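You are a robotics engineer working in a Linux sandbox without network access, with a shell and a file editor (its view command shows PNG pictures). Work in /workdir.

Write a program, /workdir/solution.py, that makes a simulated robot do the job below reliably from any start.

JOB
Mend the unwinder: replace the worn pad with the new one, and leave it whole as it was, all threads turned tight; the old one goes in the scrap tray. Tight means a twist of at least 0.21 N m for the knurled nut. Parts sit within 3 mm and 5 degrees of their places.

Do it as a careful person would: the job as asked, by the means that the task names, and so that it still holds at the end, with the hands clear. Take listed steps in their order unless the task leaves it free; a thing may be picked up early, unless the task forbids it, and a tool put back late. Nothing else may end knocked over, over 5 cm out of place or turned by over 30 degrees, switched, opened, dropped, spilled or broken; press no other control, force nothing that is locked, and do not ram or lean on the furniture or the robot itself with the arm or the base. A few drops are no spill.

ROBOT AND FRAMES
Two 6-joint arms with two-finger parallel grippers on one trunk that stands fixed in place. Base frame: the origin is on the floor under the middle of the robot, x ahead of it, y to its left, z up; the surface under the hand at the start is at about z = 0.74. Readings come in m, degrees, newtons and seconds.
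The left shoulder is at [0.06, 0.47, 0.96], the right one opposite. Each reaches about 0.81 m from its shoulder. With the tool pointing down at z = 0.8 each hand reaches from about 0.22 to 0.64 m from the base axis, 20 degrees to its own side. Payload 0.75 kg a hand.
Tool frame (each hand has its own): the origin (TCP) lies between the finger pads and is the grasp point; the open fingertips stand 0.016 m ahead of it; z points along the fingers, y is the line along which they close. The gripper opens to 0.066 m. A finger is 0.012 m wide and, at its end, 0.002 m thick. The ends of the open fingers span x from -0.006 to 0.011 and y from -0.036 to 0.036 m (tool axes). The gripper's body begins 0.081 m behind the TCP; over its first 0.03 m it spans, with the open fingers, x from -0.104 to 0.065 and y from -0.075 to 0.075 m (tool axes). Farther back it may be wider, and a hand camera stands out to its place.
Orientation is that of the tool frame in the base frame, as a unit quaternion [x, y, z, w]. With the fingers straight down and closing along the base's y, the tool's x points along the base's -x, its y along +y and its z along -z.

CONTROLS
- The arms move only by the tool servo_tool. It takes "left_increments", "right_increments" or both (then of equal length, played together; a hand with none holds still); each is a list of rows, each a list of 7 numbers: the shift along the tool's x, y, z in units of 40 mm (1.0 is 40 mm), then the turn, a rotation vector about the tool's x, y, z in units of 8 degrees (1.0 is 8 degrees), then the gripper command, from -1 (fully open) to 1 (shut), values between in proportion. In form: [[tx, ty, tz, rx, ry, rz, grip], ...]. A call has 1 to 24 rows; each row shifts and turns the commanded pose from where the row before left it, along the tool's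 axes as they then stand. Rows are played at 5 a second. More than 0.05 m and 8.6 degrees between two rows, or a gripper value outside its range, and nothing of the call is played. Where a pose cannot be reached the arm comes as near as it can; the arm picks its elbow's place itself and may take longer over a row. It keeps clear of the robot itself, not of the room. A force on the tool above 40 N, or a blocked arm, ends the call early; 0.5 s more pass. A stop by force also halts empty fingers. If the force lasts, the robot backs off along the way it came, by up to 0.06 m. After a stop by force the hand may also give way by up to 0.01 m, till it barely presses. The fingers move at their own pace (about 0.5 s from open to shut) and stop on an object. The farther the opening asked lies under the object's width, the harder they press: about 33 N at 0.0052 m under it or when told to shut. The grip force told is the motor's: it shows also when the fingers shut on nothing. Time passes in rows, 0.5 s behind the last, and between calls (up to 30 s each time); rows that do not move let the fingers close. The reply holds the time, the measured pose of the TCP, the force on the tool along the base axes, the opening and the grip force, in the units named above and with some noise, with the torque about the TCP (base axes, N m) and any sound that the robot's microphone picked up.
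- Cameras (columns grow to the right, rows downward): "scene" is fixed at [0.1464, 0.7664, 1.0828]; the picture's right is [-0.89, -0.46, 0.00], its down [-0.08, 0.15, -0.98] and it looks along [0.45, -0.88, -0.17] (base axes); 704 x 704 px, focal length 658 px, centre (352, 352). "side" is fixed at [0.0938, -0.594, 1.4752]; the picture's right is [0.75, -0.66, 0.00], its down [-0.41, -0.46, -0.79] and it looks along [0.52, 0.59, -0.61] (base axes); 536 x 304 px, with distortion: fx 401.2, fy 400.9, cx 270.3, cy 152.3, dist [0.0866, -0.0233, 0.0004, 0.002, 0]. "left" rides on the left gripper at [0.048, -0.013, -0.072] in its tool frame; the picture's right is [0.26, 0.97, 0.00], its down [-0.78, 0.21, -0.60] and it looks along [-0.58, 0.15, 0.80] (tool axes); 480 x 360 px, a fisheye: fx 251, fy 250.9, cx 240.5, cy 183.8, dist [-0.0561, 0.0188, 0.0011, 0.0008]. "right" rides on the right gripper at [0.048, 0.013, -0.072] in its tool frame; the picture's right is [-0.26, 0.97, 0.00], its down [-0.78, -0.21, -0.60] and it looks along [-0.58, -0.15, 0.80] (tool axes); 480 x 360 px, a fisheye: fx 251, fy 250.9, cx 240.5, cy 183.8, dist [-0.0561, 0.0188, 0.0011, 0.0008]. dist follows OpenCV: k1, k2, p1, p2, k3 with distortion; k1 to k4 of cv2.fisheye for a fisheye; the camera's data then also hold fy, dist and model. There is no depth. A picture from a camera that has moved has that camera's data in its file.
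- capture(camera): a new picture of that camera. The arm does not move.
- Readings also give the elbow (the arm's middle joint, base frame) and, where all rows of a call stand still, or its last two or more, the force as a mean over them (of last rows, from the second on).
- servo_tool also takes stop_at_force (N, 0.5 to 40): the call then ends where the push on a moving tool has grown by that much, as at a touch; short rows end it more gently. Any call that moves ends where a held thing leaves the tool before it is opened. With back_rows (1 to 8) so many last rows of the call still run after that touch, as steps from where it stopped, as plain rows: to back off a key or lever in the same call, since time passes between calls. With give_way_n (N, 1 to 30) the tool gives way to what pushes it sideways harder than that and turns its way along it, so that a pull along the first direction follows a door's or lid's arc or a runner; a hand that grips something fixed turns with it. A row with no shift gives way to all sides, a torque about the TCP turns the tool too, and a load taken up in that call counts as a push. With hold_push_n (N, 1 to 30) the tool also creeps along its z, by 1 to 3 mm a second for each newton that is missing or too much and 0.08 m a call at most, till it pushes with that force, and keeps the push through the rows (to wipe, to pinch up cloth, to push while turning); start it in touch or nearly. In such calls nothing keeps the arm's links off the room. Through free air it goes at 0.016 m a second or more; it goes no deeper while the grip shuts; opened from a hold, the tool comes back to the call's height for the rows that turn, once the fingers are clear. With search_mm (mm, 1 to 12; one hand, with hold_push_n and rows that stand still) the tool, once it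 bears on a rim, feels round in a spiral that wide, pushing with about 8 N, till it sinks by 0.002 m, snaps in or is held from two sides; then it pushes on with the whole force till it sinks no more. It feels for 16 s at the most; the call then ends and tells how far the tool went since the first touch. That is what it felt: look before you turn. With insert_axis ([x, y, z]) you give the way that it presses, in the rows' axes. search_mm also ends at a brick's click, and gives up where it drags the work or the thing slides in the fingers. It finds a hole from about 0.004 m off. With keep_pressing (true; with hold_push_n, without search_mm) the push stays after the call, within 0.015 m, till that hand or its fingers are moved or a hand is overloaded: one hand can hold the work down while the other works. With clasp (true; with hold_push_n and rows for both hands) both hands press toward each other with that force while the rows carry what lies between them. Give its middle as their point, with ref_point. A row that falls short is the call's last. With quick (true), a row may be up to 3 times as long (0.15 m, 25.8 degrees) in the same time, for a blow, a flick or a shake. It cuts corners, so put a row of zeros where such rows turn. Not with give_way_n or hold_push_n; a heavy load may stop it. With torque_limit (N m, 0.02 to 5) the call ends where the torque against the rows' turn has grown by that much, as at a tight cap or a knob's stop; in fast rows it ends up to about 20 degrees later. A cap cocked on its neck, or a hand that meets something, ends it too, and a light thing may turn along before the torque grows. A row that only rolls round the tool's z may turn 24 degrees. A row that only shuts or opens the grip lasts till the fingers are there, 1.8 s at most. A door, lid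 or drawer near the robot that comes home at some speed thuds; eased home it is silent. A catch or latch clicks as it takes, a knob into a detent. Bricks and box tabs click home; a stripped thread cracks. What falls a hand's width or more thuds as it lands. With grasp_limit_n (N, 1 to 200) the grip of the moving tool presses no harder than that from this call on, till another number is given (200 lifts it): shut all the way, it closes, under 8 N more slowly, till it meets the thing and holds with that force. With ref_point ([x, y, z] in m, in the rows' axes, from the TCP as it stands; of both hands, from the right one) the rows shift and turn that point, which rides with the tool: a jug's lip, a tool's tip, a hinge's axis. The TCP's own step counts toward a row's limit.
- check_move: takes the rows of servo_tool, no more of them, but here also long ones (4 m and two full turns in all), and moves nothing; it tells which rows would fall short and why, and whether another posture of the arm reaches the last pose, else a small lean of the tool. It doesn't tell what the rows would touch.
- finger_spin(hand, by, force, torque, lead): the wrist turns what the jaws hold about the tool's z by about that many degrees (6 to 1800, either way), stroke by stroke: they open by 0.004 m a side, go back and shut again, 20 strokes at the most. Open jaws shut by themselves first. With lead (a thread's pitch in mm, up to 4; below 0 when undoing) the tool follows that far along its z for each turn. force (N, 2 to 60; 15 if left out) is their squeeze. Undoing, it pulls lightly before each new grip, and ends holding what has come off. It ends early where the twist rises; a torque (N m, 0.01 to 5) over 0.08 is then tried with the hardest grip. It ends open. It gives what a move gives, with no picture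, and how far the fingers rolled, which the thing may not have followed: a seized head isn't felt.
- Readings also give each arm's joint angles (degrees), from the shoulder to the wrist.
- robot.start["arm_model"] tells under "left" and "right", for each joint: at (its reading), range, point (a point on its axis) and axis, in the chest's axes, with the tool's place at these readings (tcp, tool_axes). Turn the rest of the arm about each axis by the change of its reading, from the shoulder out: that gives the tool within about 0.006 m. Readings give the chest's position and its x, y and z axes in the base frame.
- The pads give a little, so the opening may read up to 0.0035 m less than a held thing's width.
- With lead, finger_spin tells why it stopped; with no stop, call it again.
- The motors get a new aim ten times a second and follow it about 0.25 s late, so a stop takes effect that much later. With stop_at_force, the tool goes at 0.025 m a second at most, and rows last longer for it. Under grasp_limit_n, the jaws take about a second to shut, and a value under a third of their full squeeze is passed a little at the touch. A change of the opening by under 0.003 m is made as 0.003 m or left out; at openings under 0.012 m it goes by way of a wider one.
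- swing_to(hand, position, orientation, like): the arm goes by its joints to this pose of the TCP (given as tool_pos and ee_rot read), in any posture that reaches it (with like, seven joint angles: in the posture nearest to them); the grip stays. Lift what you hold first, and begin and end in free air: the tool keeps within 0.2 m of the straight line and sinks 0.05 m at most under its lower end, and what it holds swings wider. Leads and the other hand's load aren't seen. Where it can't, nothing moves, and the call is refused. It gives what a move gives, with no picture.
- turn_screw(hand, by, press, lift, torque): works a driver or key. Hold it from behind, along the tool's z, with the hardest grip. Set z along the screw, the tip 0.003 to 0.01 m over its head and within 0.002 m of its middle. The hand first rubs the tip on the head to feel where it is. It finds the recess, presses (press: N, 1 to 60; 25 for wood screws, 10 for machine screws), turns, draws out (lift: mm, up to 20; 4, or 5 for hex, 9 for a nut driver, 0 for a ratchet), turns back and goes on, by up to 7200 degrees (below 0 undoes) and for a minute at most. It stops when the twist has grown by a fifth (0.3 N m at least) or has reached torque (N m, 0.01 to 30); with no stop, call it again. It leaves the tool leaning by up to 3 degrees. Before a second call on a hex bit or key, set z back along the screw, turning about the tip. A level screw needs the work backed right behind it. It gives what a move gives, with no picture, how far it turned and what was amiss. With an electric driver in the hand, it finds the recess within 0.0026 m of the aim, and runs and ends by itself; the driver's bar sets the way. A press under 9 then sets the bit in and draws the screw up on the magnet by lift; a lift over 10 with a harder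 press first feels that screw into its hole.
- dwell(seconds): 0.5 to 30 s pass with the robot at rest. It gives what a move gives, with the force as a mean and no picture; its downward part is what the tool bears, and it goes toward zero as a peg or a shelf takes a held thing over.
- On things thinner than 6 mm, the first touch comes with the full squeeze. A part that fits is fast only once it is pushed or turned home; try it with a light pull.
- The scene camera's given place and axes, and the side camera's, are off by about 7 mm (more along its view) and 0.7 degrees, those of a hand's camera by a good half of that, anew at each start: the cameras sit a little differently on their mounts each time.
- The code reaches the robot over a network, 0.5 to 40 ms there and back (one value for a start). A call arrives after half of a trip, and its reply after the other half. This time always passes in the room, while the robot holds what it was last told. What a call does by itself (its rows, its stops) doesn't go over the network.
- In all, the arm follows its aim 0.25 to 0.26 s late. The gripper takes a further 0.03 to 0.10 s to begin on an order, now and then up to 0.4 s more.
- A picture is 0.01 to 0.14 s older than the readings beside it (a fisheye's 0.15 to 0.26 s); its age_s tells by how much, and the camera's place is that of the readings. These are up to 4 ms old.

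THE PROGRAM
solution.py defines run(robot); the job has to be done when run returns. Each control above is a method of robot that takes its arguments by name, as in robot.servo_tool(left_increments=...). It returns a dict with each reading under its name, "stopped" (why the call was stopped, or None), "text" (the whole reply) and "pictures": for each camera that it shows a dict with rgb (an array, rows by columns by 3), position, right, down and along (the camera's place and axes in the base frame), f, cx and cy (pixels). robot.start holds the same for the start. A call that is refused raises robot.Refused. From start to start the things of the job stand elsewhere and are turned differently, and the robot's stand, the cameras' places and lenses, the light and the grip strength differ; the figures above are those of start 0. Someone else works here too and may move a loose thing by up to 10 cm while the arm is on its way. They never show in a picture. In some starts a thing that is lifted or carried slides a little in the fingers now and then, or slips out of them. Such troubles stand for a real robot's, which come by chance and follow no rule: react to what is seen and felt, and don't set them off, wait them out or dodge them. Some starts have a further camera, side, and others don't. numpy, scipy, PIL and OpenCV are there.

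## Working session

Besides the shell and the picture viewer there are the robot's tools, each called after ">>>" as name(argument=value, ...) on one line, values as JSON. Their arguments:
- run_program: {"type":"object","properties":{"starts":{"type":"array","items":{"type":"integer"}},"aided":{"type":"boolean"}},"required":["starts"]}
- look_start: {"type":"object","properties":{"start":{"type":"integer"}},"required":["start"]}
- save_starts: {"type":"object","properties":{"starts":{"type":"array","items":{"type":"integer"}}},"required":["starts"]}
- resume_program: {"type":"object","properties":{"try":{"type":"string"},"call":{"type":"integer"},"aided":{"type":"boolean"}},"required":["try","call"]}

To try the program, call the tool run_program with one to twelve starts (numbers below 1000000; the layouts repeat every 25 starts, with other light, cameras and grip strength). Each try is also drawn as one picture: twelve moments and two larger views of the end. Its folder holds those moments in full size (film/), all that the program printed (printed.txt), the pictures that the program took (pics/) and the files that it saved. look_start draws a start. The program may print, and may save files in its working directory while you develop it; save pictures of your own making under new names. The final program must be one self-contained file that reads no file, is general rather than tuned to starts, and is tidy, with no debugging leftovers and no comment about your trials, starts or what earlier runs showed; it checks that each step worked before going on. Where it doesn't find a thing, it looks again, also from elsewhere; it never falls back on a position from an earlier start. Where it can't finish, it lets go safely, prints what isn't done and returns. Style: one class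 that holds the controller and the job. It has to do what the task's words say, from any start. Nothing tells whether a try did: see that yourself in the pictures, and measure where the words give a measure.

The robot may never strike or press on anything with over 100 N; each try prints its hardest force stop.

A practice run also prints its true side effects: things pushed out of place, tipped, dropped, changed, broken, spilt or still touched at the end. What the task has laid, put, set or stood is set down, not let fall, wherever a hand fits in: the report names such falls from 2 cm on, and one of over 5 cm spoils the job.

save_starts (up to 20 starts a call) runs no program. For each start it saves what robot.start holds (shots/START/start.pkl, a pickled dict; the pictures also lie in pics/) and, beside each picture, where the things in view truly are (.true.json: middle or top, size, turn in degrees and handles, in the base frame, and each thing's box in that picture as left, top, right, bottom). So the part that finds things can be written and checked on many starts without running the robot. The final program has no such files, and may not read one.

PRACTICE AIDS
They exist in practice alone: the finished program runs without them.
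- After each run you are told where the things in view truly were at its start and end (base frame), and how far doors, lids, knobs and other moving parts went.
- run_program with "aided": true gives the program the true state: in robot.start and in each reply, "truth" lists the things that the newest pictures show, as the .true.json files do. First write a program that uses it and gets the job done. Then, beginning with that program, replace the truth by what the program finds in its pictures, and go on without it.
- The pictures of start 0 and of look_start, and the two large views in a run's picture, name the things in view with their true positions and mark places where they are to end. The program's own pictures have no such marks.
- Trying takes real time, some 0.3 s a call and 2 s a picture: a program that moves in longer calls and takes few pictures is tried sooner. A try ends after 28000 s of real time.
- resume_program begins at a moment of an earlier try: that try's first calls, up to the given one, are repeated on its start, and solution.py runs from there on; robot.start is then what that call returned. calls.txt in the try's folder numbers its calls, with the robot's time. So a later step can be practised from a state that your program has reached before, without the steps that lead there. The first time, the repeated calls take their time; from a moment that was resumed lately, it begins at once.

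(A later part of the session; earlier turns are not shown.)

```bash
cd /workdir && ls -la . src dev runs tmp | head -120 && cat build.py && cat src/a_head.py src/d_parts.py src/b_geom.py
```

```text
.:
total 96
drwxr-xr-x  9 agent agent  4096 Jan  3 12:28 .
drwxr-xr-x 22 root  root   4096 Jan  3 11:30 ..
-rw-r--r--  1 agent agent   432 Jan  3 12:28 build.py
drwxr-xr-x  2 agent agent  4096 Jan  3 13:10 dev
drwxr-xr-x  2 agent agent  4096 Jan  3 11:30 pics
drwxr-xr-x 15 agent agent  4096 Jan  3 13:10 runs
drwxr-xr-x 42 agent agent  4096 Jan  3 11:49 shots
-rw-r--r--  1 agent agent 54796 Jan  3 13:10 solution.py
drwxr-xr-x  2 agent agent  4096 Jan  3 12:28 src
drwxr-xr-x  3 agent agent  4096 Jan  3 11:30 start0
drwxr-xr-x  2 agent agent  4096 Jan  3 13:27 tmp

dev:
total 64
drwxr-xr-x 2 agent agent 4096 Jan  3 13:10 .
drwxr-xr-x 9 agent agent 4096 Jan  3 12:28 ..
-rw-r--r-- 1 agent agent 2348 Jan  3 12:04 base.py
-rw-r--r-- 1 agent agent 1112 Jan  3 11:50 e1.py
-rw-r--r-- 1 agent agent 1367 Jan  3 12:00 e2.py
-rw-r--r-- 1 agent agent 1473 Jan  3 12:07 e3.py
-rw-r--r-- 1 agent agent  900 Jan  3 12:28 e4.py
-rw-r--r-- 1 agent agent 1012 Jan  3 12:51 e5.py
-rw-r--r-- 1 agent agent  752 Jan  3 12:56 e6.py
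-rw-r--r-- 1 agent agent 1065 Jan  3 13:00 e7.py
-rw-r--r-- 1 agent agent 1577 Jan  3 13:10 e8.py
-rw-r--r-- 1 agent agent 4120 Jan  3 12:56 harness.py
-rw-r--r-- 1 agent agent 1272 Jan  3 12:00 kin.py
-rw-r--r-- 1 agent agent 6815 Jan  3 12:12 vis.py

runs:
total 60
drwxr-xr-x 15 agent agent 4096 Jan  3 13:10 .
drwxr-xr-x  9 agent agent 4096 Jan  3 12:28 ..
drwxr-xr-x  4 agent agent 4096 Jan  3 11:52 003_start0
drwxr-xr-x  4 agent agent 4096 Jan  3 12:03 004_start0
drwxr-xr-x  4 agent agent 4096 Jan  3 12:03 004_start1
drwxr-xr-x  4 agent agent 4096 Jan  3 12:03 004_start8
drwxr-xr-x  4 agent agent 4096 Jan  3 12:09 005_start0
drwxr-xr-x  4 agent agent 4096 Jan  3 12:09 005_start1
drwxr-xr-x  4 agent agent 4096 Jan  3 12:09 005_start11
drwxr-xr-x  4 agent agent 4096 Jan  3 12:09 005_start3
drwxr-xr-x  4 agent agent 4096 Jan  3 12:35 006_start8
drwxr-xr-x  4 agent agent 4096 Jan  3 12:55 007_start8
drwxr-xr-x  4 agent agent 4096 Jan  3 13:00 008_start8
drwxr-xr-x  4 agent agent 4096 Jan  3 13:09 009_start8
drwxr-xr-x  4 agent agent 4096 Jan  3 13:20 010_start8

src:
total 56
drwxr-xr-x 2 agent agent  4096 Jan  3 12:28 .
drwxr-xr-x 9 agent agent  4096 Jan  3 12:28 ..
-rw-r--r-- 1 agent agent  2463 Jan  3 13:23 a_head.py
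-rw-r--r-- 1 agent agent  4336 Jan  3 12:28 b_geom.py
-rw-r--r-- 1 agent agent 10439 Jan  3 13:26 c_vision.py
-rw-r--r-- 1 agent agent  1202 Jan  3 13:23 d_parts.py
-rw-r--r-- 1 agent agent  7755 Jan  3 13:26 e_outline.py
-rw-r--r-- 1 agent agent  8570 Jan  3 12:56 f_robot.py

tmp:
total 12572
drwxr-xr-x 2 agent agent    4096 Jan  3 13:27 .
drwxr-xr-x 9 agent agent    4096 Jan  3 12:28 ..
-rw-r--r-- 1 agent agent  214625 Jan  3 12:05 L1.png
-rw-r--r-- 1 agent agent  203053 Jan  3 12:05 L10.png
-rw-r--r-- 1 agent agent  253633 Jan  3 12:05 L11.png
-rw-r--r-- 1 agent agent  237848 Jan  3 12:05 L12.png
-rw-r--r-- 1 agent agent  218707 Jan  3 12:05 L13.png
-rw-r--r-- 1 agent agent  218674 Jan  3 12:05 L14.png
-rw-r--r-- 1 agent agent  234303 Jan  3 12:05 L15.png
-rw-r--r-- 1 agent agent  228115 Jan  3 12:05 L17.png
-rw-r--r-- 1 agent agent  207818 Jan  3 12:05 L19.png
-rw-r--r-- 1 agent agent  254158 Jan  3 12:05 L2.png
-rw-r--r-- 1 agent agent  211093 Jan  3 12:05 L21.png
-rw-r--r-- 1 agent agent  254566 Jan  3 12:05 L22.png
-rw-r--r-- 1 agent agent  242047 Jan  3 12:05 L23.png
-rw-r--r-- 1 agent agent  262525 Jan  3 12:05 L29.png
-rw-r--r-- 1 agent agent  234434 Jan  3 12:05 L3.png
-rw-r--r-- 1 agent agent  259372 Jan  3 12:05 L4.png
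-rw-r--r-- 1 agent agent  284526 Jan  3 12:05 L5.png
-rw-r--r-- 1 agent agent  256270 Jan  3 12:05 L6.png
-rw-r--r-- 1 agent agent  250293 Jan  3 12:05 L7.png
-rw-r--r-- 1 agent agent  194660 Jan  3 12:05 L9.png
-rw-r--r-- 1 agent agent 4789768 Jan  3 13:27 a.png
-rw-r--r-- 1 agent agent     695 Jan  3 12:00 an1.py
-rw-r--r-- 1 agent agent     860 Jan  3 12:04 an2.py
-rw-r--r-- 1 agent agent    1122 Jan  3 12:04 an3.py
-rw-r--r-- 1 agent agent    1387 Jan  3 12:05 an4.py
-rw-r--r-- 1 agent agent     630 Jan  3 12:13 an5.py
-rw-r--r-- 1 agent agent    1998 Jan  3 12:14 an6.py
-rw-r--r-- 1 agent agent 2911896 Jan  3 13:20 b.png
-rw-r--r-- 1 agent agent  317036 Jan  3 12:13 ba.pkl
-rw-r--r-- 1 agent agent    2093 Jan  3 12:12 ba.py
-rw-r--r-- 1 agent agent    2135 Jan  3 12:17 fing.py
-rw-r--r-- 1 agent agent     768 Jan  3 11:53 m.py
-rw-r--r-- 1 agent agent    1011 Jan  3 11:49 mont.py
-rw-r--r-- 1 agent agent    1000 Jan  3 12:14 mount.pkl
-rw-r--r-- 1 agent agent    1404 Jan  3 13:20 off.py
-rw-r--r-- 1 agent agent     602 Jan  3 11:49 summ.py
-rw-r--r-- 1 agent agent    1049 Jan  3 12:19 t1.py
-rw-r--r-- 1 agent agent    2152 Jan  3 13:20 t2.py
-rw-r--r-- 1 agent agent    1423 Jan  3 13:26 t3.py
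-rw-r--r-- 1 agent agent     787 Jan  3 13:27 t4.py
import sys,base64,glob
src=''.join(open('src/'+f).read() for f in 'a_head.py d_parts.py b_geom.py c_vision.py e_outline.py f_robot.py g_job.py'.split() if glob.glob('src/'+f))
if len(sys.argv)>1:
    res=base64.b64encode(open(sys.argv[2],'rb').read()).decode() if len(sys.argv)>2 else ''
    src+='\nRESUME=%r\n'%res+open('dev/harness.py').read()+open(sys.argv[1]).read()
open('solution.py','w').write(src); compile(src,'s','exec')
"""Replace the worn pad of the seam tape unwinder.

The nut, cheek, reel and plate come off the spindle and are parked on the bench, the worn pad
goes to the scrap tray, and the stack is built up again on the new pad.  Each hand camera is
calibrated on its own fingertips and each arm on the unwinder's base; every part is located by
fitting its outline in the hand camera's picture.  Metres and radians, unless a name says else.
"""
from types import SimpleNamespace as Record

import cv2
import numpy as np
from scipy.ndimage import gaussian_filter1d
from scipy.optimize import least_squares
from scipy.signal import fftconvolve
from scipy.spatial.transform import Rotation

DEG = np.pi / 180
UP = np.array([0.0, 0.0, 1.0])
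HANDS = ("left", "right")
BENCH = 0.74

# The robot.
JOINTS = [0, 1, 3, 4, 5, 6]                  # the readings that belong to real joints
DEAD_BAND = DEG * np.array([0.13, 0.85, 0.33, 0.22, 0.24, 0.22])   # half of each joint's friction band
DROOP = DEG * np.array([0, 0.7, -0.3, 0, 0.3, 0])                  # the middle of that band
SAG = DEG * np.array([0, -0.5, 2.2, -10.0, -1.2, 0])               # give per metre of level lever
LEAST_ELBOW = 24 * DEG
OPEN = 0.066
# Outline edges of a finger (from, to, samples, outward), with y counted from its inner face.
FINGER_EDGES = (((0.00928, 0.00342, 0.013), (0.01353, 0.01264, -0.008), 16, (1, 0, 0)),
                ((0.0065, 0.0, 0.016), (0.0015, 0.0, 0.016), 5, (0, 0, 1)),
                ((-0.00256, 0.00036, 0.012), (-0.01951, 0.00514, -0.035), 24, (-1, 0, 0)))
FINGER_HULL = np.array([(0.009, 0, 0.016), (-0.0012, 0, 0.016), (0.009, 0.0025, 0.016),
                        (0.017, 0.021, -0.026), (0.017, 0.003, -0.026), (-0.0195, 0.005, -0.035),
                        (-0.027, 0.007, -0.056), (0.0, 0.03, -0.056)])

# The unwinder: origin on the bench under the spindle, x toward the guide rollers.
BASE_X, BASE_Y, BASE_Z = (-0.0603, 0.1254), 0.0502, 0.0075
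LABEL_X, LABEL_Y = (0.0149, 0.0864), -0.0338
ROLLERS, ROLLER_RADIUS, ROLLER_TOP = ((0.104, -0.0171), (0.104, 0.0171)), 0.0101, 0.0747
SPINDLE_TOP, THREAD_TOP, THREAD_PITCH = 0.104, 0.0925, 0.00125
TRAY_HALF, TRAY_FLOOR, TRAY_TOP = 0.055, 0.003, 0.022

# Hue, hue tolerance (degrees) and least saturation of each material, with the bench as grey.
COLOURS = {"teal": (150, 10, 0.07), "blue": (122, 10, 0.09), "brass": (-52, 6, 0.06),
           "cork": (-43, 7, 0.04), "orange": (-40, 6, 0.14), "red": (-25, 6, 0.14)}

# Each part: the height of its foot on the spindle, its cylinders (radius, foot, top), the rim of its
# hole, its material, the width that the fingers take and how far over its foot their tips end.
PARTS = {
    "worn pad": Record(seat=0.032, body=[(0.026, 0, 0.010)], hole=0.0046, colour="grey", width=0.052, tips=0.001),
    "new pad": Record(seat=0.032, body=[(0.026, 0, 0.010)], hole=0.0044, colour="cork", width=0.052, tips=0.001),
    "plate": Record(seat=0.042, body=[(0.045, 0, 0.004), (0.0125, 0.004, 0.024)], hole=0.0045, colour="grey",
                    width=0.025, tips=0.008),
    "reel": Record(seat=0.046, body=[(0.028, 0, 0.022)], hole=0.0151, colour="orange", width=0.056, tips=0.005),
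    "cheek": Record(seat=0.068, body=[(0.042, 0, 0.004), (0.012, 0.004, 0.017)], hole=0.0044, colour="blue",
                    width=0.024, tips=0.0058),
    "nut": Record(seat=0.085, body=[(0.0147, 0, 0.015)], hole=0.0045, colour="brass", width=0.030, tips=0.002),
}

# Where a hand looks at the unwinder from to calibrate: distance, side (degrees), height, lean (degrees).
VIEWPOINTS = ((0.13, 0, 0.98, 0), (0.05, 60, 0.90, 0), (0.05, -60, 0.90, 0), (0.14, 0, 0.87, 20), (0.03, 0, 0.89, 8))


# ---------------------------------------------------------------- geometry

def rot(vector):
    return cv2.Rodrigues(np.asarray(vector, float))[0]


def rotvec(matrix):
    return Rotation.from_matrix(matrix).as_rotvec()


def unit(v):
    return v / (np.linalg.norm(v, axis=-1, keepdims=True) + 1e-12)


def level(angle):
    return np.array([np.cos(angle), np.sin(angle), 0.0])


def bearing(v):
    return np.arctan2(v[1], v[0])


def apart(a, b):
    """Distance of two places, seen from above."""
    return np.hypot(a[0] - b[0], a[1] - b[1])


def hand_axes(heading, lean):
    """Fingers down, the camera looking along the heading, the fingertips leaning that way."""
    return rot(heading * UP) @ rot([0, -lean, 0]) @ np.diag([-1.0, 1.0, -1.0])


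def circle(radius, height, count, centre=(0, 0)):
    """Points of a level circle and their outward directions."""
    angle = np.arange(count) * 2 * np.pi / count
    outward = np.c_[np.cos(angle), np.sin(angle), 0 * angle]
    return outward * radius + [centre[0], centre[1], height], outward


def hidden(points, eye, cylinders):
    """Which points lie behind one of the upright cylinders (x, y, radius, foot, top)."""
    mask = np.zeros(len(points), bool)
    for x, y, radius, foot, top in cylinders:
        for z in np.linspace(foot, top, 2 + int((top - foot) / 0.004)):
            crossing = points + (eye - points) * ((z - points[:, 2]) / (eye[2] - points[:, 2]))[:, None]
            mask |= (z > points[:, 2] + 1e-4) & (np.hypot(crossing[:, 0] - x, crossing[:, 1] - y) < radius)
    return mask


def make_arm(start, hand):
    model, chest = start["arm_model"][hand], np.array(start["chest position"])
    pivots = np.array(model["point"])[JOINTS] + chest
    return Record(hand=hand, axes=unit(np.array(model["axis"])[JOINTS]), pivots=pivots, shoulder=pivots[1],
                  home=DEG * np.array(model["at"])[JOINTS], tcp=np.array(model["tcp"]) + chest,
                  tool=Rotation.from_matrix(np.transpose(model["tool_axes"])).as_matrix(),
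                  offsets=np.zeros(6), lead=np.zeros(6), grip=-1.0, sightings=[], load=None)


def forward(arm, q):
    """Place, axes and Jacobian of the TCP at the joint angles q."""
    turn, shift, axes, pivots = np.eye(3), np.zeros(3), [], []
    for axis, pivot, angle in zip(arm.axes, arm.pivots, q - arm.home):
        axes.append(turn @ axis)
        pivots.append(turn @ pivot + shift)
        turn = turn @ rot(axis * angle)
        shift = pivots[-1] - turn @ pivot
    p, axes = turn @ arm.tcp + shift, np.array(axes)
    return p, turn @ arm.tool, np.vstack([np.cross(axes, p - np.array(pivots)).T, axes.T])


def true_forward(arm, q):
    """The same for where the links truly stand when the motors read q."""
    return forward(arm, q + arm.offsets + SAG * forward(arm, q)[2][2])


def inverse(arm, p, R, q):
    """The motor angles near q for a pose. Where the elbow would get too straight, the hand leans."""
    weight = np.array([1, 1, 1, 0.02, 0.02, 0.02])
    for _ in range(60):
        here, axes, jacobian = true_forward(arm, q)
        error, jacobian = weight * np.r_[p - here, rotvec(R @ axes.T)], jacobian * weight[:, None]
        if q[2] <= LEAST_ELBOW and (np.linalg.pinv(jacobian) @ error)[2] < 0:
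            jacobian[:, 2] = 0
        step = np.linalg.solve(jacobian.T @ jacobian + 1e-8 * np.eye(6), jacobian.T @ error)
        q = q + step * min(1.0, 0.2 / (abs(step).max() + 1e-12))
        q[2] = max(q[2], LEAST_ELBOW)
        if abs(step).max() < 2e-5:
            break
    return q


def read_pose(state, hand):
    return np.array(state[hand + "_tool_pos"]), Rotation.from_quat(state[hand + "_ee_rot"]).as_matrix()


def read_motors(state, arm):
    """The joint readings, sharpened with the more finely read pose of the tool."""
    q = DEG * np.array(state[arm.hand + "_joint angles"])[JOINTS]
    (p, R), (here, axes, jacobian) = read_pose(state, arm.hand), forward(arm, q)
    weighted = jacobian.T * [100, 100, 100, 1, 1, 1]
    return q + np.linalg.solve(weighted @ jacobian + np.eye(6), weighted @ np.r_[p - here, rotvec(R @ axes.T)])


def compose(outer, inner):
    return outer[0] + outer[1] @ inner[0], outer[1] @ inner[1]


def relative(frame, pose):
    """A pose as seen from a frame."""
    return (pose[0] - frame[0]) @ frame[1], frame[1].T @ pose[1]
```

```bash
cd /workdir && cat src/c_vision.py src/e_outline.py
```

```text
# ---------------------------------------------------------------- pictures

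def make_view(picture):
    """A picture with its lens and pose, balanced so that the grey bench is 1 in each channel."""
    rgb = picture["rgb"].astype(np.float32)
    top = rgb.max(2)
    grey = (top - rgb.min(2) < 0.25 * top) & (rgb.mean(2) > 70) & (top < 250)
    image = rgb / (np.median(rgb[grey], axis=0) if grey.any() else np.float32(128))
    smooth = cv2.GaussianBlur(image, (0, 0), 0.8) + 0.01
    red, blue = smooth[..., 0] / smooth.sum(2) - 1 / 3, smooth[..., 2] / smooth.sum(2) - 1 / 3
    axes = np.array([picture["right"], picture["down"], picture["along"]]).T
    rows, columns = np.indices(top.shape)
    unlit = np.hypot(columns - picture["cx"], rows - picture["cy"]) > 1.02 * picture["f"]
    return Record(image=image, hue=np.degrees(np.arctan2(blue, red)), saturation=np.hypot(red, blue),
                  light=smooth.mean(2), maps={}, blind=unlit.astype(np.float32),
                  glare=cv2.GaussianBlur((top > 245).astype(np.float32), (0, 0), 0.8),
                  p=np.array(picture["position"], float), R=Rotation.from_matrix(axes).as_matrix(),
                  focal=np.array([picture["f"], picture.get("fy", picture["f"])]),
                  centre=np.array([picture["cx"], picture["cy"]]),
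                  dist=np.array(picture.get("dist", [0] * 4)), fisheye=picture.get("model") == "fisheye")


def colour(view, name):
    """How much each pixel looks like that material, from 0 to 1."""
    if name not in view.maps:
        neutral = np.clip((0.09 - view.saturation) / 0.03, 0, 1)
        if name == "dark":
            score = np.clip((0.5 - view.light) / 0.15, 0, 1) * neutral
        elif name == "grey":
            score = neutral
        else:
            hue, tolerance, saturation = COLOURS[name]
            score = (np.clip(1.5 - abs(view.hue - hue) / (tolerance * (1 + 3 * view.glare)), 0, 1)
                     * np.clip(2 * view.saturation / (saturation * (1 - 0.7 * view.glare)) - 1, 0, 1)
                     * np.clip(view.light / 0.06 - 1, 0, 1))
        view.maps[name] = score.astype(np.float32)
    return view.maps[name]


def lens_gain(view, x):
    k = view.dist if view.fisheye else np.r_[view.dist[:2], 0, 0]
    return 1 + x ** 2 * (k[0] + x ** 2 * (k[1] + x ** 2 * (k[2] + x ** 2 * k[3])))


def project(view, points):
    local = (np.asarray(points) - view.p) @ view.R
    angle = np.arctan2(np.hypot(local[..., 0], local[..., 1]), local[..., 2])
    x = np.minimum(angle, 1.5) if view.fisheye else np.tan(np.minimum(angle, 1.0))
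    return unit(local[..., :2]) * (x * lens_gain(view, x))[..., None] * view.focal + view.centre


def rays(view, pixels):
    xy = (np.asarray(pixels, float) - view.centre) / view.focal
    x = radius = np.linalg.norm(xy, axis=-1, keepdims=True)
    for _ in range(8):
        x = radius / lens_gain(view, x)
    angle = x if view.fisheye else np.arctan(x)
    return np.concatenate([unit(xy) * np.sin(angle), np.cos(angle)], axis=-1) @ view.R.T


def at_height(view, pixels, z):
    """The points at height z that these pixels show (far away for rays that never get there)."""
    ray = rays(view, pixels)
    return view.p + ray * (z - view.p[2]) / np.minimum(ray[..., 2:], -1e-3)


def sample(image, pixels, outside=0.0):
    flat = np.asarray(pixels, np.float32).reshape(-1, np.shape(pixels)[-2], 2)
    values = cv2.remap(image, flat, None, cv2.INTER_LINEAR, borderValue=outside)
    return values.reshape(np.shape(pixels)[:-1] + image.shape[2:])


def blobs(mask, least_area):
    """The pixels of each connected patch, the largest first."""
    count, labels, stats, _ = cv2.connectedComponentsWithStats(mask.astype(np.uint8))
    order = sorted(range(1, count), key=lambda k: -stats[k, 4])
    return [np.argwhere(labels == k)[:, ::-1] for k in order[:12] if stats[k, 4] >= least_area]


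def stroke(points, outward, inside, keep=slice(None), along=None):
    """A piece of an outline, and the material that lies inside of it (None for any edge)."""
    along = np.cross(UP, outward) if along is None else along
    outward, along = (np.broadcast_to(np.asarray(v, float), points.shape) for v in (outward, along))
    return points[keep], outward[keep], along[keep], np.full(len(points), inside, object)[keep]


def trace(view, outline, p, R):
    """The part of an outline that should show: its points, pixels, normals and materials."""
    points, outward, along, inside = (np.concatenate(c) for c in zip(*outline((view.p - p) @ R)))
    pixels = project(view, p + points @ R.T)
    tangent = unit(project(view, p + (points + 1e-4 * along) @ R.T) - pixels)
    normals = np.c_[tangent[:, 1], -tangent[:, 0]]
    normals *= np.sign(((project(view, p + (points + 1e-4 * outward) @ R.T) - pixels) * normals).sum(1))[:, None]
    shows = sample(view.blind, pixels, 1.0) < 0.5
    return points[shows], pixels[shows], normals[shows], inside[shows]


def find_edges(view, pixels, normals, inside, reach):
    """For each point, how far along its normal the best fitting edge lies, and if there is one."""
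    steps = np.arange(-reach - 3, reach + 3.01, 0.5)
    line = pixels[:, None] + steps[:, None] * normals[:, None]
    beside = (normals[:, ::-1] * [-1, 1])[:, None]
    profile = sum(sample(view.image, line + k * beside) for k in (-1, 0, 1)) / 3
    slope = 2 * np.linalg.norm(gaussian_filter1d(profile, 1.6, axis=1, order=1), axis=2)
    peak = (slope >= np.roll(slope, 1, 1)) & (slope > np.roll(slope, -1, 1))
    score = peak * np.minimum(slope / 0.08, 1) * (1 + np.minimum(slope, 0.3))
    for name in set(inside) - {None}:
        rows = inside == name
        match = sample(colour(view, name), line[rows])
        score[rows] *= np.roll(match, 5, 1) * (1 - (0 if name == "grey" else 0.8) * np.roll(match, -6, 1))
    score *= np.exp(-0.5 * (steps / reach) ** 2) * (abs(steps) <= reach) * (sample(view.blind, line, 1.0) < 0.5)
    rows, best = np.arange(len(pixels)), score.argmax(1).clip(1, len(steps) - 2)
    before, top, after = (slope[rows, best + k] for k in (-1, 0, 1))
    fraction = np.clip(0.5 * (before - after) / np.minimum(before - 2 * top + after, -1e-9), -1, 1)
    return steps[best] + 0.5 * fraction, score[rows, best] > 0.15


def fit_outline(view, outline, p, R, shift, turn, reaches=(9, 6, 4, 2.5, 2)):
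    """Refine a pose, known to within `shift` and `turn`, till the outline lies on the picture's edges.

    A seventh unknown is how far blur has moved all edges outward.  The result tells how many
    points, and what share of the outline, found their edge.
    """
    prior, moved = np.diag(1 / np.r_[np.ones(3) * shift, np.ones(3) * turn, 0.2] ** 2), np.zeros(7)
    fit = Record(p=p, R=R, count=0, share=0.0, information=np.zeros((6, 6)))
    for reach in reaches:
        points, pixels, normals, inside = trace(view, outline, fit.p, fit.R)
        if len(points) < 8:
            break
        offset, found = find_edges(view, pixels, normals, inside, reach)
        edges = pixels + offset[:, None] * normals

        def misses(x):
            return ((project(view, p + x[:3] + points @ (rot(x[3:6]) @ R).T) - edges) * normals).sum(1) + x[6]

        scale = max(0.5, reach / 4)
        for _ in range(4):
            miss = misses(moved)
            jacobian = np.array([misses(moved + d) - miss for d in np.eye(7) * 1e-5]).T / 1e-5
            weighted = jacobian.T * found / (scale ** 2 + miss ** 2) / 2
            normal = weighted @ jacobian
            moved -= np.linalg.solve(normal + prior, weighted @ miss + prior @ moved)
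        good = found & (abs(misses(moved)) < 1.0)
        fit = Record(p=p + moved[:3], R=rot(moved[3:6]) @ R, count=good.sum(), share=good.mean(),
                     information=normal[:6, :6] - np.outer(normal[6, :6], normal[6, :6]) / (normal + prior)[6, 6])
    return fit


def slide_outline(view, outline, p, R, span):
    """Shift a pose across the line of sight, by up to `span` pixels, to where its colours fit best."""
    _, pixels, normals, inside = trace(view, outline, p, R)
    steps = np.arange(-span, span + 1, 2)
    shifts = np.stack(np.meshgrid(steps, steps), -1).reshape(-1, 1, 2)
    score = np.zeros(len(shifts))
    for name in set(inside) - {None, "grey"}:
        at, gap, match = pixels[inside == name] + shifts, 4 * normals[inside == name], colour(view, name)
        score += (sample(match, at - gap) * (1 - sample(match, at + gap))).sum(1)
    score *= 1 - 0.1 * (shifts ** 2).sum((1, 2)) / span ** 2
    if not score.any():
        return p
    return view.p + rays(view, project(view, p) + shifts[score.argmax(), 0]) * np.linalg.norm(p - view.p)


def finger_outline(opening):
    strokes = []
    for side in (-1, 1):
        for start, end, count, outward in FINGER_EDGES:
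            points = (np.linspace(start, end, count) + [0, opening / 2, 0]) * [1, side, 1]
            strokes.append(stroke(points, outward, "dark", along=unit(points[-1] - points[0])))
    return lambda eye: strokes


def blind_to(view, points, margin=3):
    """Leave out of a picture whatever lies within the hull of these points."""
    hull = cv2.convexHull(np.round(project(view, points)).astype(np.int32))
    cv2.fillConvexPoly(view.blind, hull, 1.0)
    cv2.polylines(view.blind, [hull], True, 1.0, 2 * margin)


def whitener(information, R, shift, turn):
    """The matrix that weighs a fitted pose's error in its own axes R, given this much further noise."""
    axes = np.kron(np.eye(2), R)
    covariance = axes.T @ np.linalg.inv(information + np.eye(6)) @ axes
    return np.linalg.inv(np.linalg.cholesky(covariance + np.diag([shift ** 2] * 3 + [turn ** 2] * 3)))


def from_above(view, centre, span, z, pitch):
    """A square grid at height z, the pixels that show it, and where these can be trusted."""
    steps = np.arange(-span, span, pitch)
    grid = np.stack([*np.meshgrid(centre[0] + steps, centre[1] + steps), np.full((len(steps),) * 2, z)], -1)
    pixels = project(view, grid)
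    seen = (sample(view.blind, pixels, 1.0) < 0.1) & (unit(view.p - grid)[..., 2] > 0.3)
    return grid, pixels, cv2.erode(seen.astype(np.uint8), np.ones((5, 5))) > 0


def peaks(score, least, count):
    """The indices of the highest local maxima."""
    score = score.astype(np.float32)
    found = np.argwhere((score >= cv2.dilate(score, np.ones((9, 9)))) & (score > least))
    return sorted(map(tuple, found), key=lambda index: -score[index])[:count]


DBG = []
def box_strokes(xs, ys, height, inside, eye, screens=()):
    """The outline of a box that stands on the bench."""
    corners = np.array([(xs[0], ys[0], 0), (xs[1], ys[0], 0), (xs[1], ys[1], 0), (xs[0], ys[1], 0)])
    strokes = []
    for start, end in zip(corners, np.roll(corners, -1, 0)):
        points = np.linspace(start, end, int(apart(start, end) / 0.004))[1:-1]
        outward = unit(np.cross(end - start, UP))
        points[:, 2] = 0 if (eye - start) @ outward > 0 else height
        strokes.append(stroke(points, outward, inside, ~hidden(points, eye, screens)))
    return strokes


def cylinders(name, foot=0.0):
    return [(0, 0, radius + 0.002, foot + low, foot + high) for radius, low, high in PARTS[name].body]


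def part_strokes(name, eye, foot=0.0, screens=()):
    """The rim of a part against what lies behind it, and the rim of its hole."""
    part = PARTS[name]
    radius, low, high = part.body[0]
    points, outward = circle(radius, foot + high, 72)
    if name != "nut":
        points[((eye - points) * outward).sum(1) > 0, 2] = foot + low
    hole, away = circle(part.hole, foot + part.body[-1][2], 24)
    return [stroke(points, outward, None if part.colour == "grey" else part.colour,
                   ~hidden(points, eye, cylinders(name, foot)[1:] + list(screens))),
            stroke(hole, away, None, ~hidden(hole, eye, screens))]


def part_outline(name, spindle=0.0):
    """The outline of a part, with so much of the spindle standing over its foot."""
    screens = [(0, 0, 0.0055, 0, spindle)] if spindle else []
    return lambda eye: part_strokes(name, eye, 0.0, screens)


def unwinder_outline(stack):
    """The outline of the unwinder with these parts on its spindle."""
    spindle = (0, 0, 0.0055, 0.032, SPINDLE_TOP)
    screens = [(0, 0, 0.021, BASE_Z + 0.001, 0.032), spindle]
    screens += [(x, y, ROLLER_RADIUS + 0.001, BASE_Z + 0.001, ROLLER_TOP - 0.004) for x, y in ROLLERS]
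    screens += [c for name in stack for c in cylinders(name, PARTS[name].seat)]

    def outline(eye):
        strokes = box_strokes(BASE_X, (-BASE_Y, BASE_Y), BASE_Z, "teal", eye, screens)
        label = np.linspace((LABEL_X[0], LABEL_Y, BASE_Z), (LABEL_X[1], LABEL_Y, BASE_Z), 16)[1:-1]
        strokes.append(stroke(label, np.array([0, -1, 0]), "teal", ~hidden(label, eye, screens)))
        for centre in ROLLERS:
            points, outward = circle(ROLLER_RADIUS, ROLLER_TOP, 16, centre)
            far = ((eye - points) * outward).sum(1) < 0
            strokes.append(stroke(points, outward, "grey", far & ~hidden(points, eye, screens)))
        if "nut" in stack:
            strokes += part_strokes("nut", eye, PARTS["nut"].seat, [spindle])[:1]
            strokes += part_strokes("cheek", eye, PARTS["cheek"].seat, cylinders("nut", PARTS["nut"].seat))[:1]
        return strokes
    return outline


def tray_outline(eye):
    return box_strokes((-TRAY_HALF, TRAY_HALF), (-TRAY_HALF, TRAY_HALF), TRAY_TOP, "red", eye)


def looks_like(view, name, p, R):
    """Whether the face of a part at this pose has the right material."""
    part = PARTS[name]
    radius, _, top = part.body[0]
    pixels = project(view, p + np.vstack([circle(share * radius, top, 36)[0] for share in (0.7, 0.85)]) @ R.T)
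    pixels = pixels[sample(view.blind, pixels, 1.0) < 0.5]
    if len(pixels) < 10:
        return False
    light = sample(view.light, pixels)
    grain = np.median(abs(np.diff(light))) / light.mean()
    material = sample(colour(view, part.colour), pixels).mean()
    DBG.append((material, grain, np.median(light)))
    return material > 0.4 and {"cork": grain > 0.04, "orange": grain < 0.04, "brass": np.median(light) > 0.35}.get(part.colour, True)


def fit_part(view, name, p, R, rise=0.001, turn=0.5 * DEG, spindle=0.0):
    """The fitted pose of a part that is expected near this one, or None."""
    fit = fit_outline(view, part_outline(name, spindle), p, R, [0.004, 0.004, rise], turn, (6, 4, 3, 2, 2))
    return fit if fit.count >= 28 and fit.share > 0.68 and looks_like(view, name, fit.p, fit.R) else None


def spot_part(view, name, near, span, **options):
    """Search for an upright part at the height of `near`, by the ring that its rim makes from above."""
    radius, _, top = PARTS[name].body[0]
    pitch = 0.0012
    grid, pixels, seen = from_above(view, near, span + radius, near[2] + top, pitch)
    down, across = np.gradient(cv2.GaussianBlur(sample(view.image, pixels), (0, 0), 0.8), axis=(0, 1))
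    field = seen * ((across + 1j * down) ** 2).sum(2) / ((across ** 2 + down ** 2).sum(2) + 0.025 ** 2)
    steps = pitch * np.arange(-int(radius / pitch) - 3, int(radius / pitch) + 4)
    offsets = steps + 1j * steps[:, None]
    ring = np.exp(-0.5 * ((abs(offsets) - radius) / pitch) ** 2 - 2j * np.angle(offsets))
    score = fftconvolve(field, ring / abs(ring).sum(), "same").real
    fits = (fit_part(view, name, grid[index] - top * UP, np.eye(3), **options) for index in peaks(score, 0.15, 6))
    return next((fit for fit in fits if fit), None)


def spot_tray(view, near, span):
    """Search for the red tray; gives its fitted pose, or None."""
    pitch = 0.003
    grid, pixels, seen = from_above(view, near, span + TRAY_HALF, BENCH + TRAY_TOP / 2, pitch)
    red, steps = seen * sample(colour(view, "red"), pixels), pitch * np.arange(-35, 36)
    best = (0.3, None, None)
    for yaw in np.arange(0, 90, 5) * DEG:
        offsets = (steps + 1j * steps[:, None]) * np.exp(-1j * yaw)
        out = np.maximum(abs(offsets.real), abs(offsets.imag)) - TRAY_HALF
        inside, around = out < 0, (out > 0.003) & (out < 0.02)
        score = fftconvolve(red, inside / inside.sum() - around / around.sum(), "same")
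        if score.max() > best[0]:
            best = (score.max(), grid.reshape(-1, 3)[score.argmax()] - TRAY_TOP / 2 * UP, rot(yaw * UP))
    fit = best[1] is not None and fit_outline(view, tray_outline, *best[1:], 0.006, 3 * DEG, (14, 9, 6, 4, 3))
    return fit if fit and fit.count >= 40 and fit.share > 0.5 else None


def spot_unwinder(view):
    """Search a whole picture for the assembled unwinder; gives its score, place and axes."""
    cheek, nut = PARTS["cheek"], PARTS["nut"]
    stack = [c for name in ("plate", "reel", "cheek", "nut") for c in cylinders(name, PARTS[name].seat)]
    deck = np.array([(x, y, BASE_Z) for x in np.linspace(-0.052, 0.117, 14) for y in np.linspace(-0.028, 0.042, 5)])
    around = np.array([(x, y, 0.004) for x in np.linspace(-0.078, 0.143, 12) for y in (-0.068, 0.068)]
                      + [(x, y, 0.004) for x in (-0.078, 0.143) for y in np.linspace(-0.05, 0.05, 5)])
    best = (0.0, None, None)
    for blob in blobs(colour(view, "blue") > 0.5, 60):
        rim = at_height(view, cv2.convexHull(blob.astype(np.int32))[:, 0], BENCH + cheek.seat + 0.003)
        across = rim[:, :2] @ unit(np.cross(UP, rim.mean(0) - view.p))[:2]
        if not 0.06 < np.ptp(across) < 0.11:
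            continue
        middle = (blob.min(0) + blob.max(0)) / 2
        p = at_height(view, middle, BENCH + cheek.seat + 0.003) * [1, 1, 0] + BENCH * UP
        if not (0.15 < p[0] < 0.85 and abs(p[1]) < 0.75):
            continue
        near_nut = circle(0.009, nut.seat + 0.013, 16)[0]
        brass = sample(colour(view, "brass"), project(view, p + near_nut)).mean()
        for yaw in np.arange(0, 360, 4) * DEG:
            R = rot(yaw * UP)
            shows = ~hidden(deck, (view.p - p) @ R, stack)
            teal = colour(view, "teal")
            score = (sample(teal, project(view, p + deck[shows] @ R.T)).mean()
                     - sample(teal, project(view, p + around @ R.T)).mean()) * (0.5 + 0.5 * min(1.0, 2 * brass))
            if score > best[0]:
                best = (score, p, R)
    return best
```

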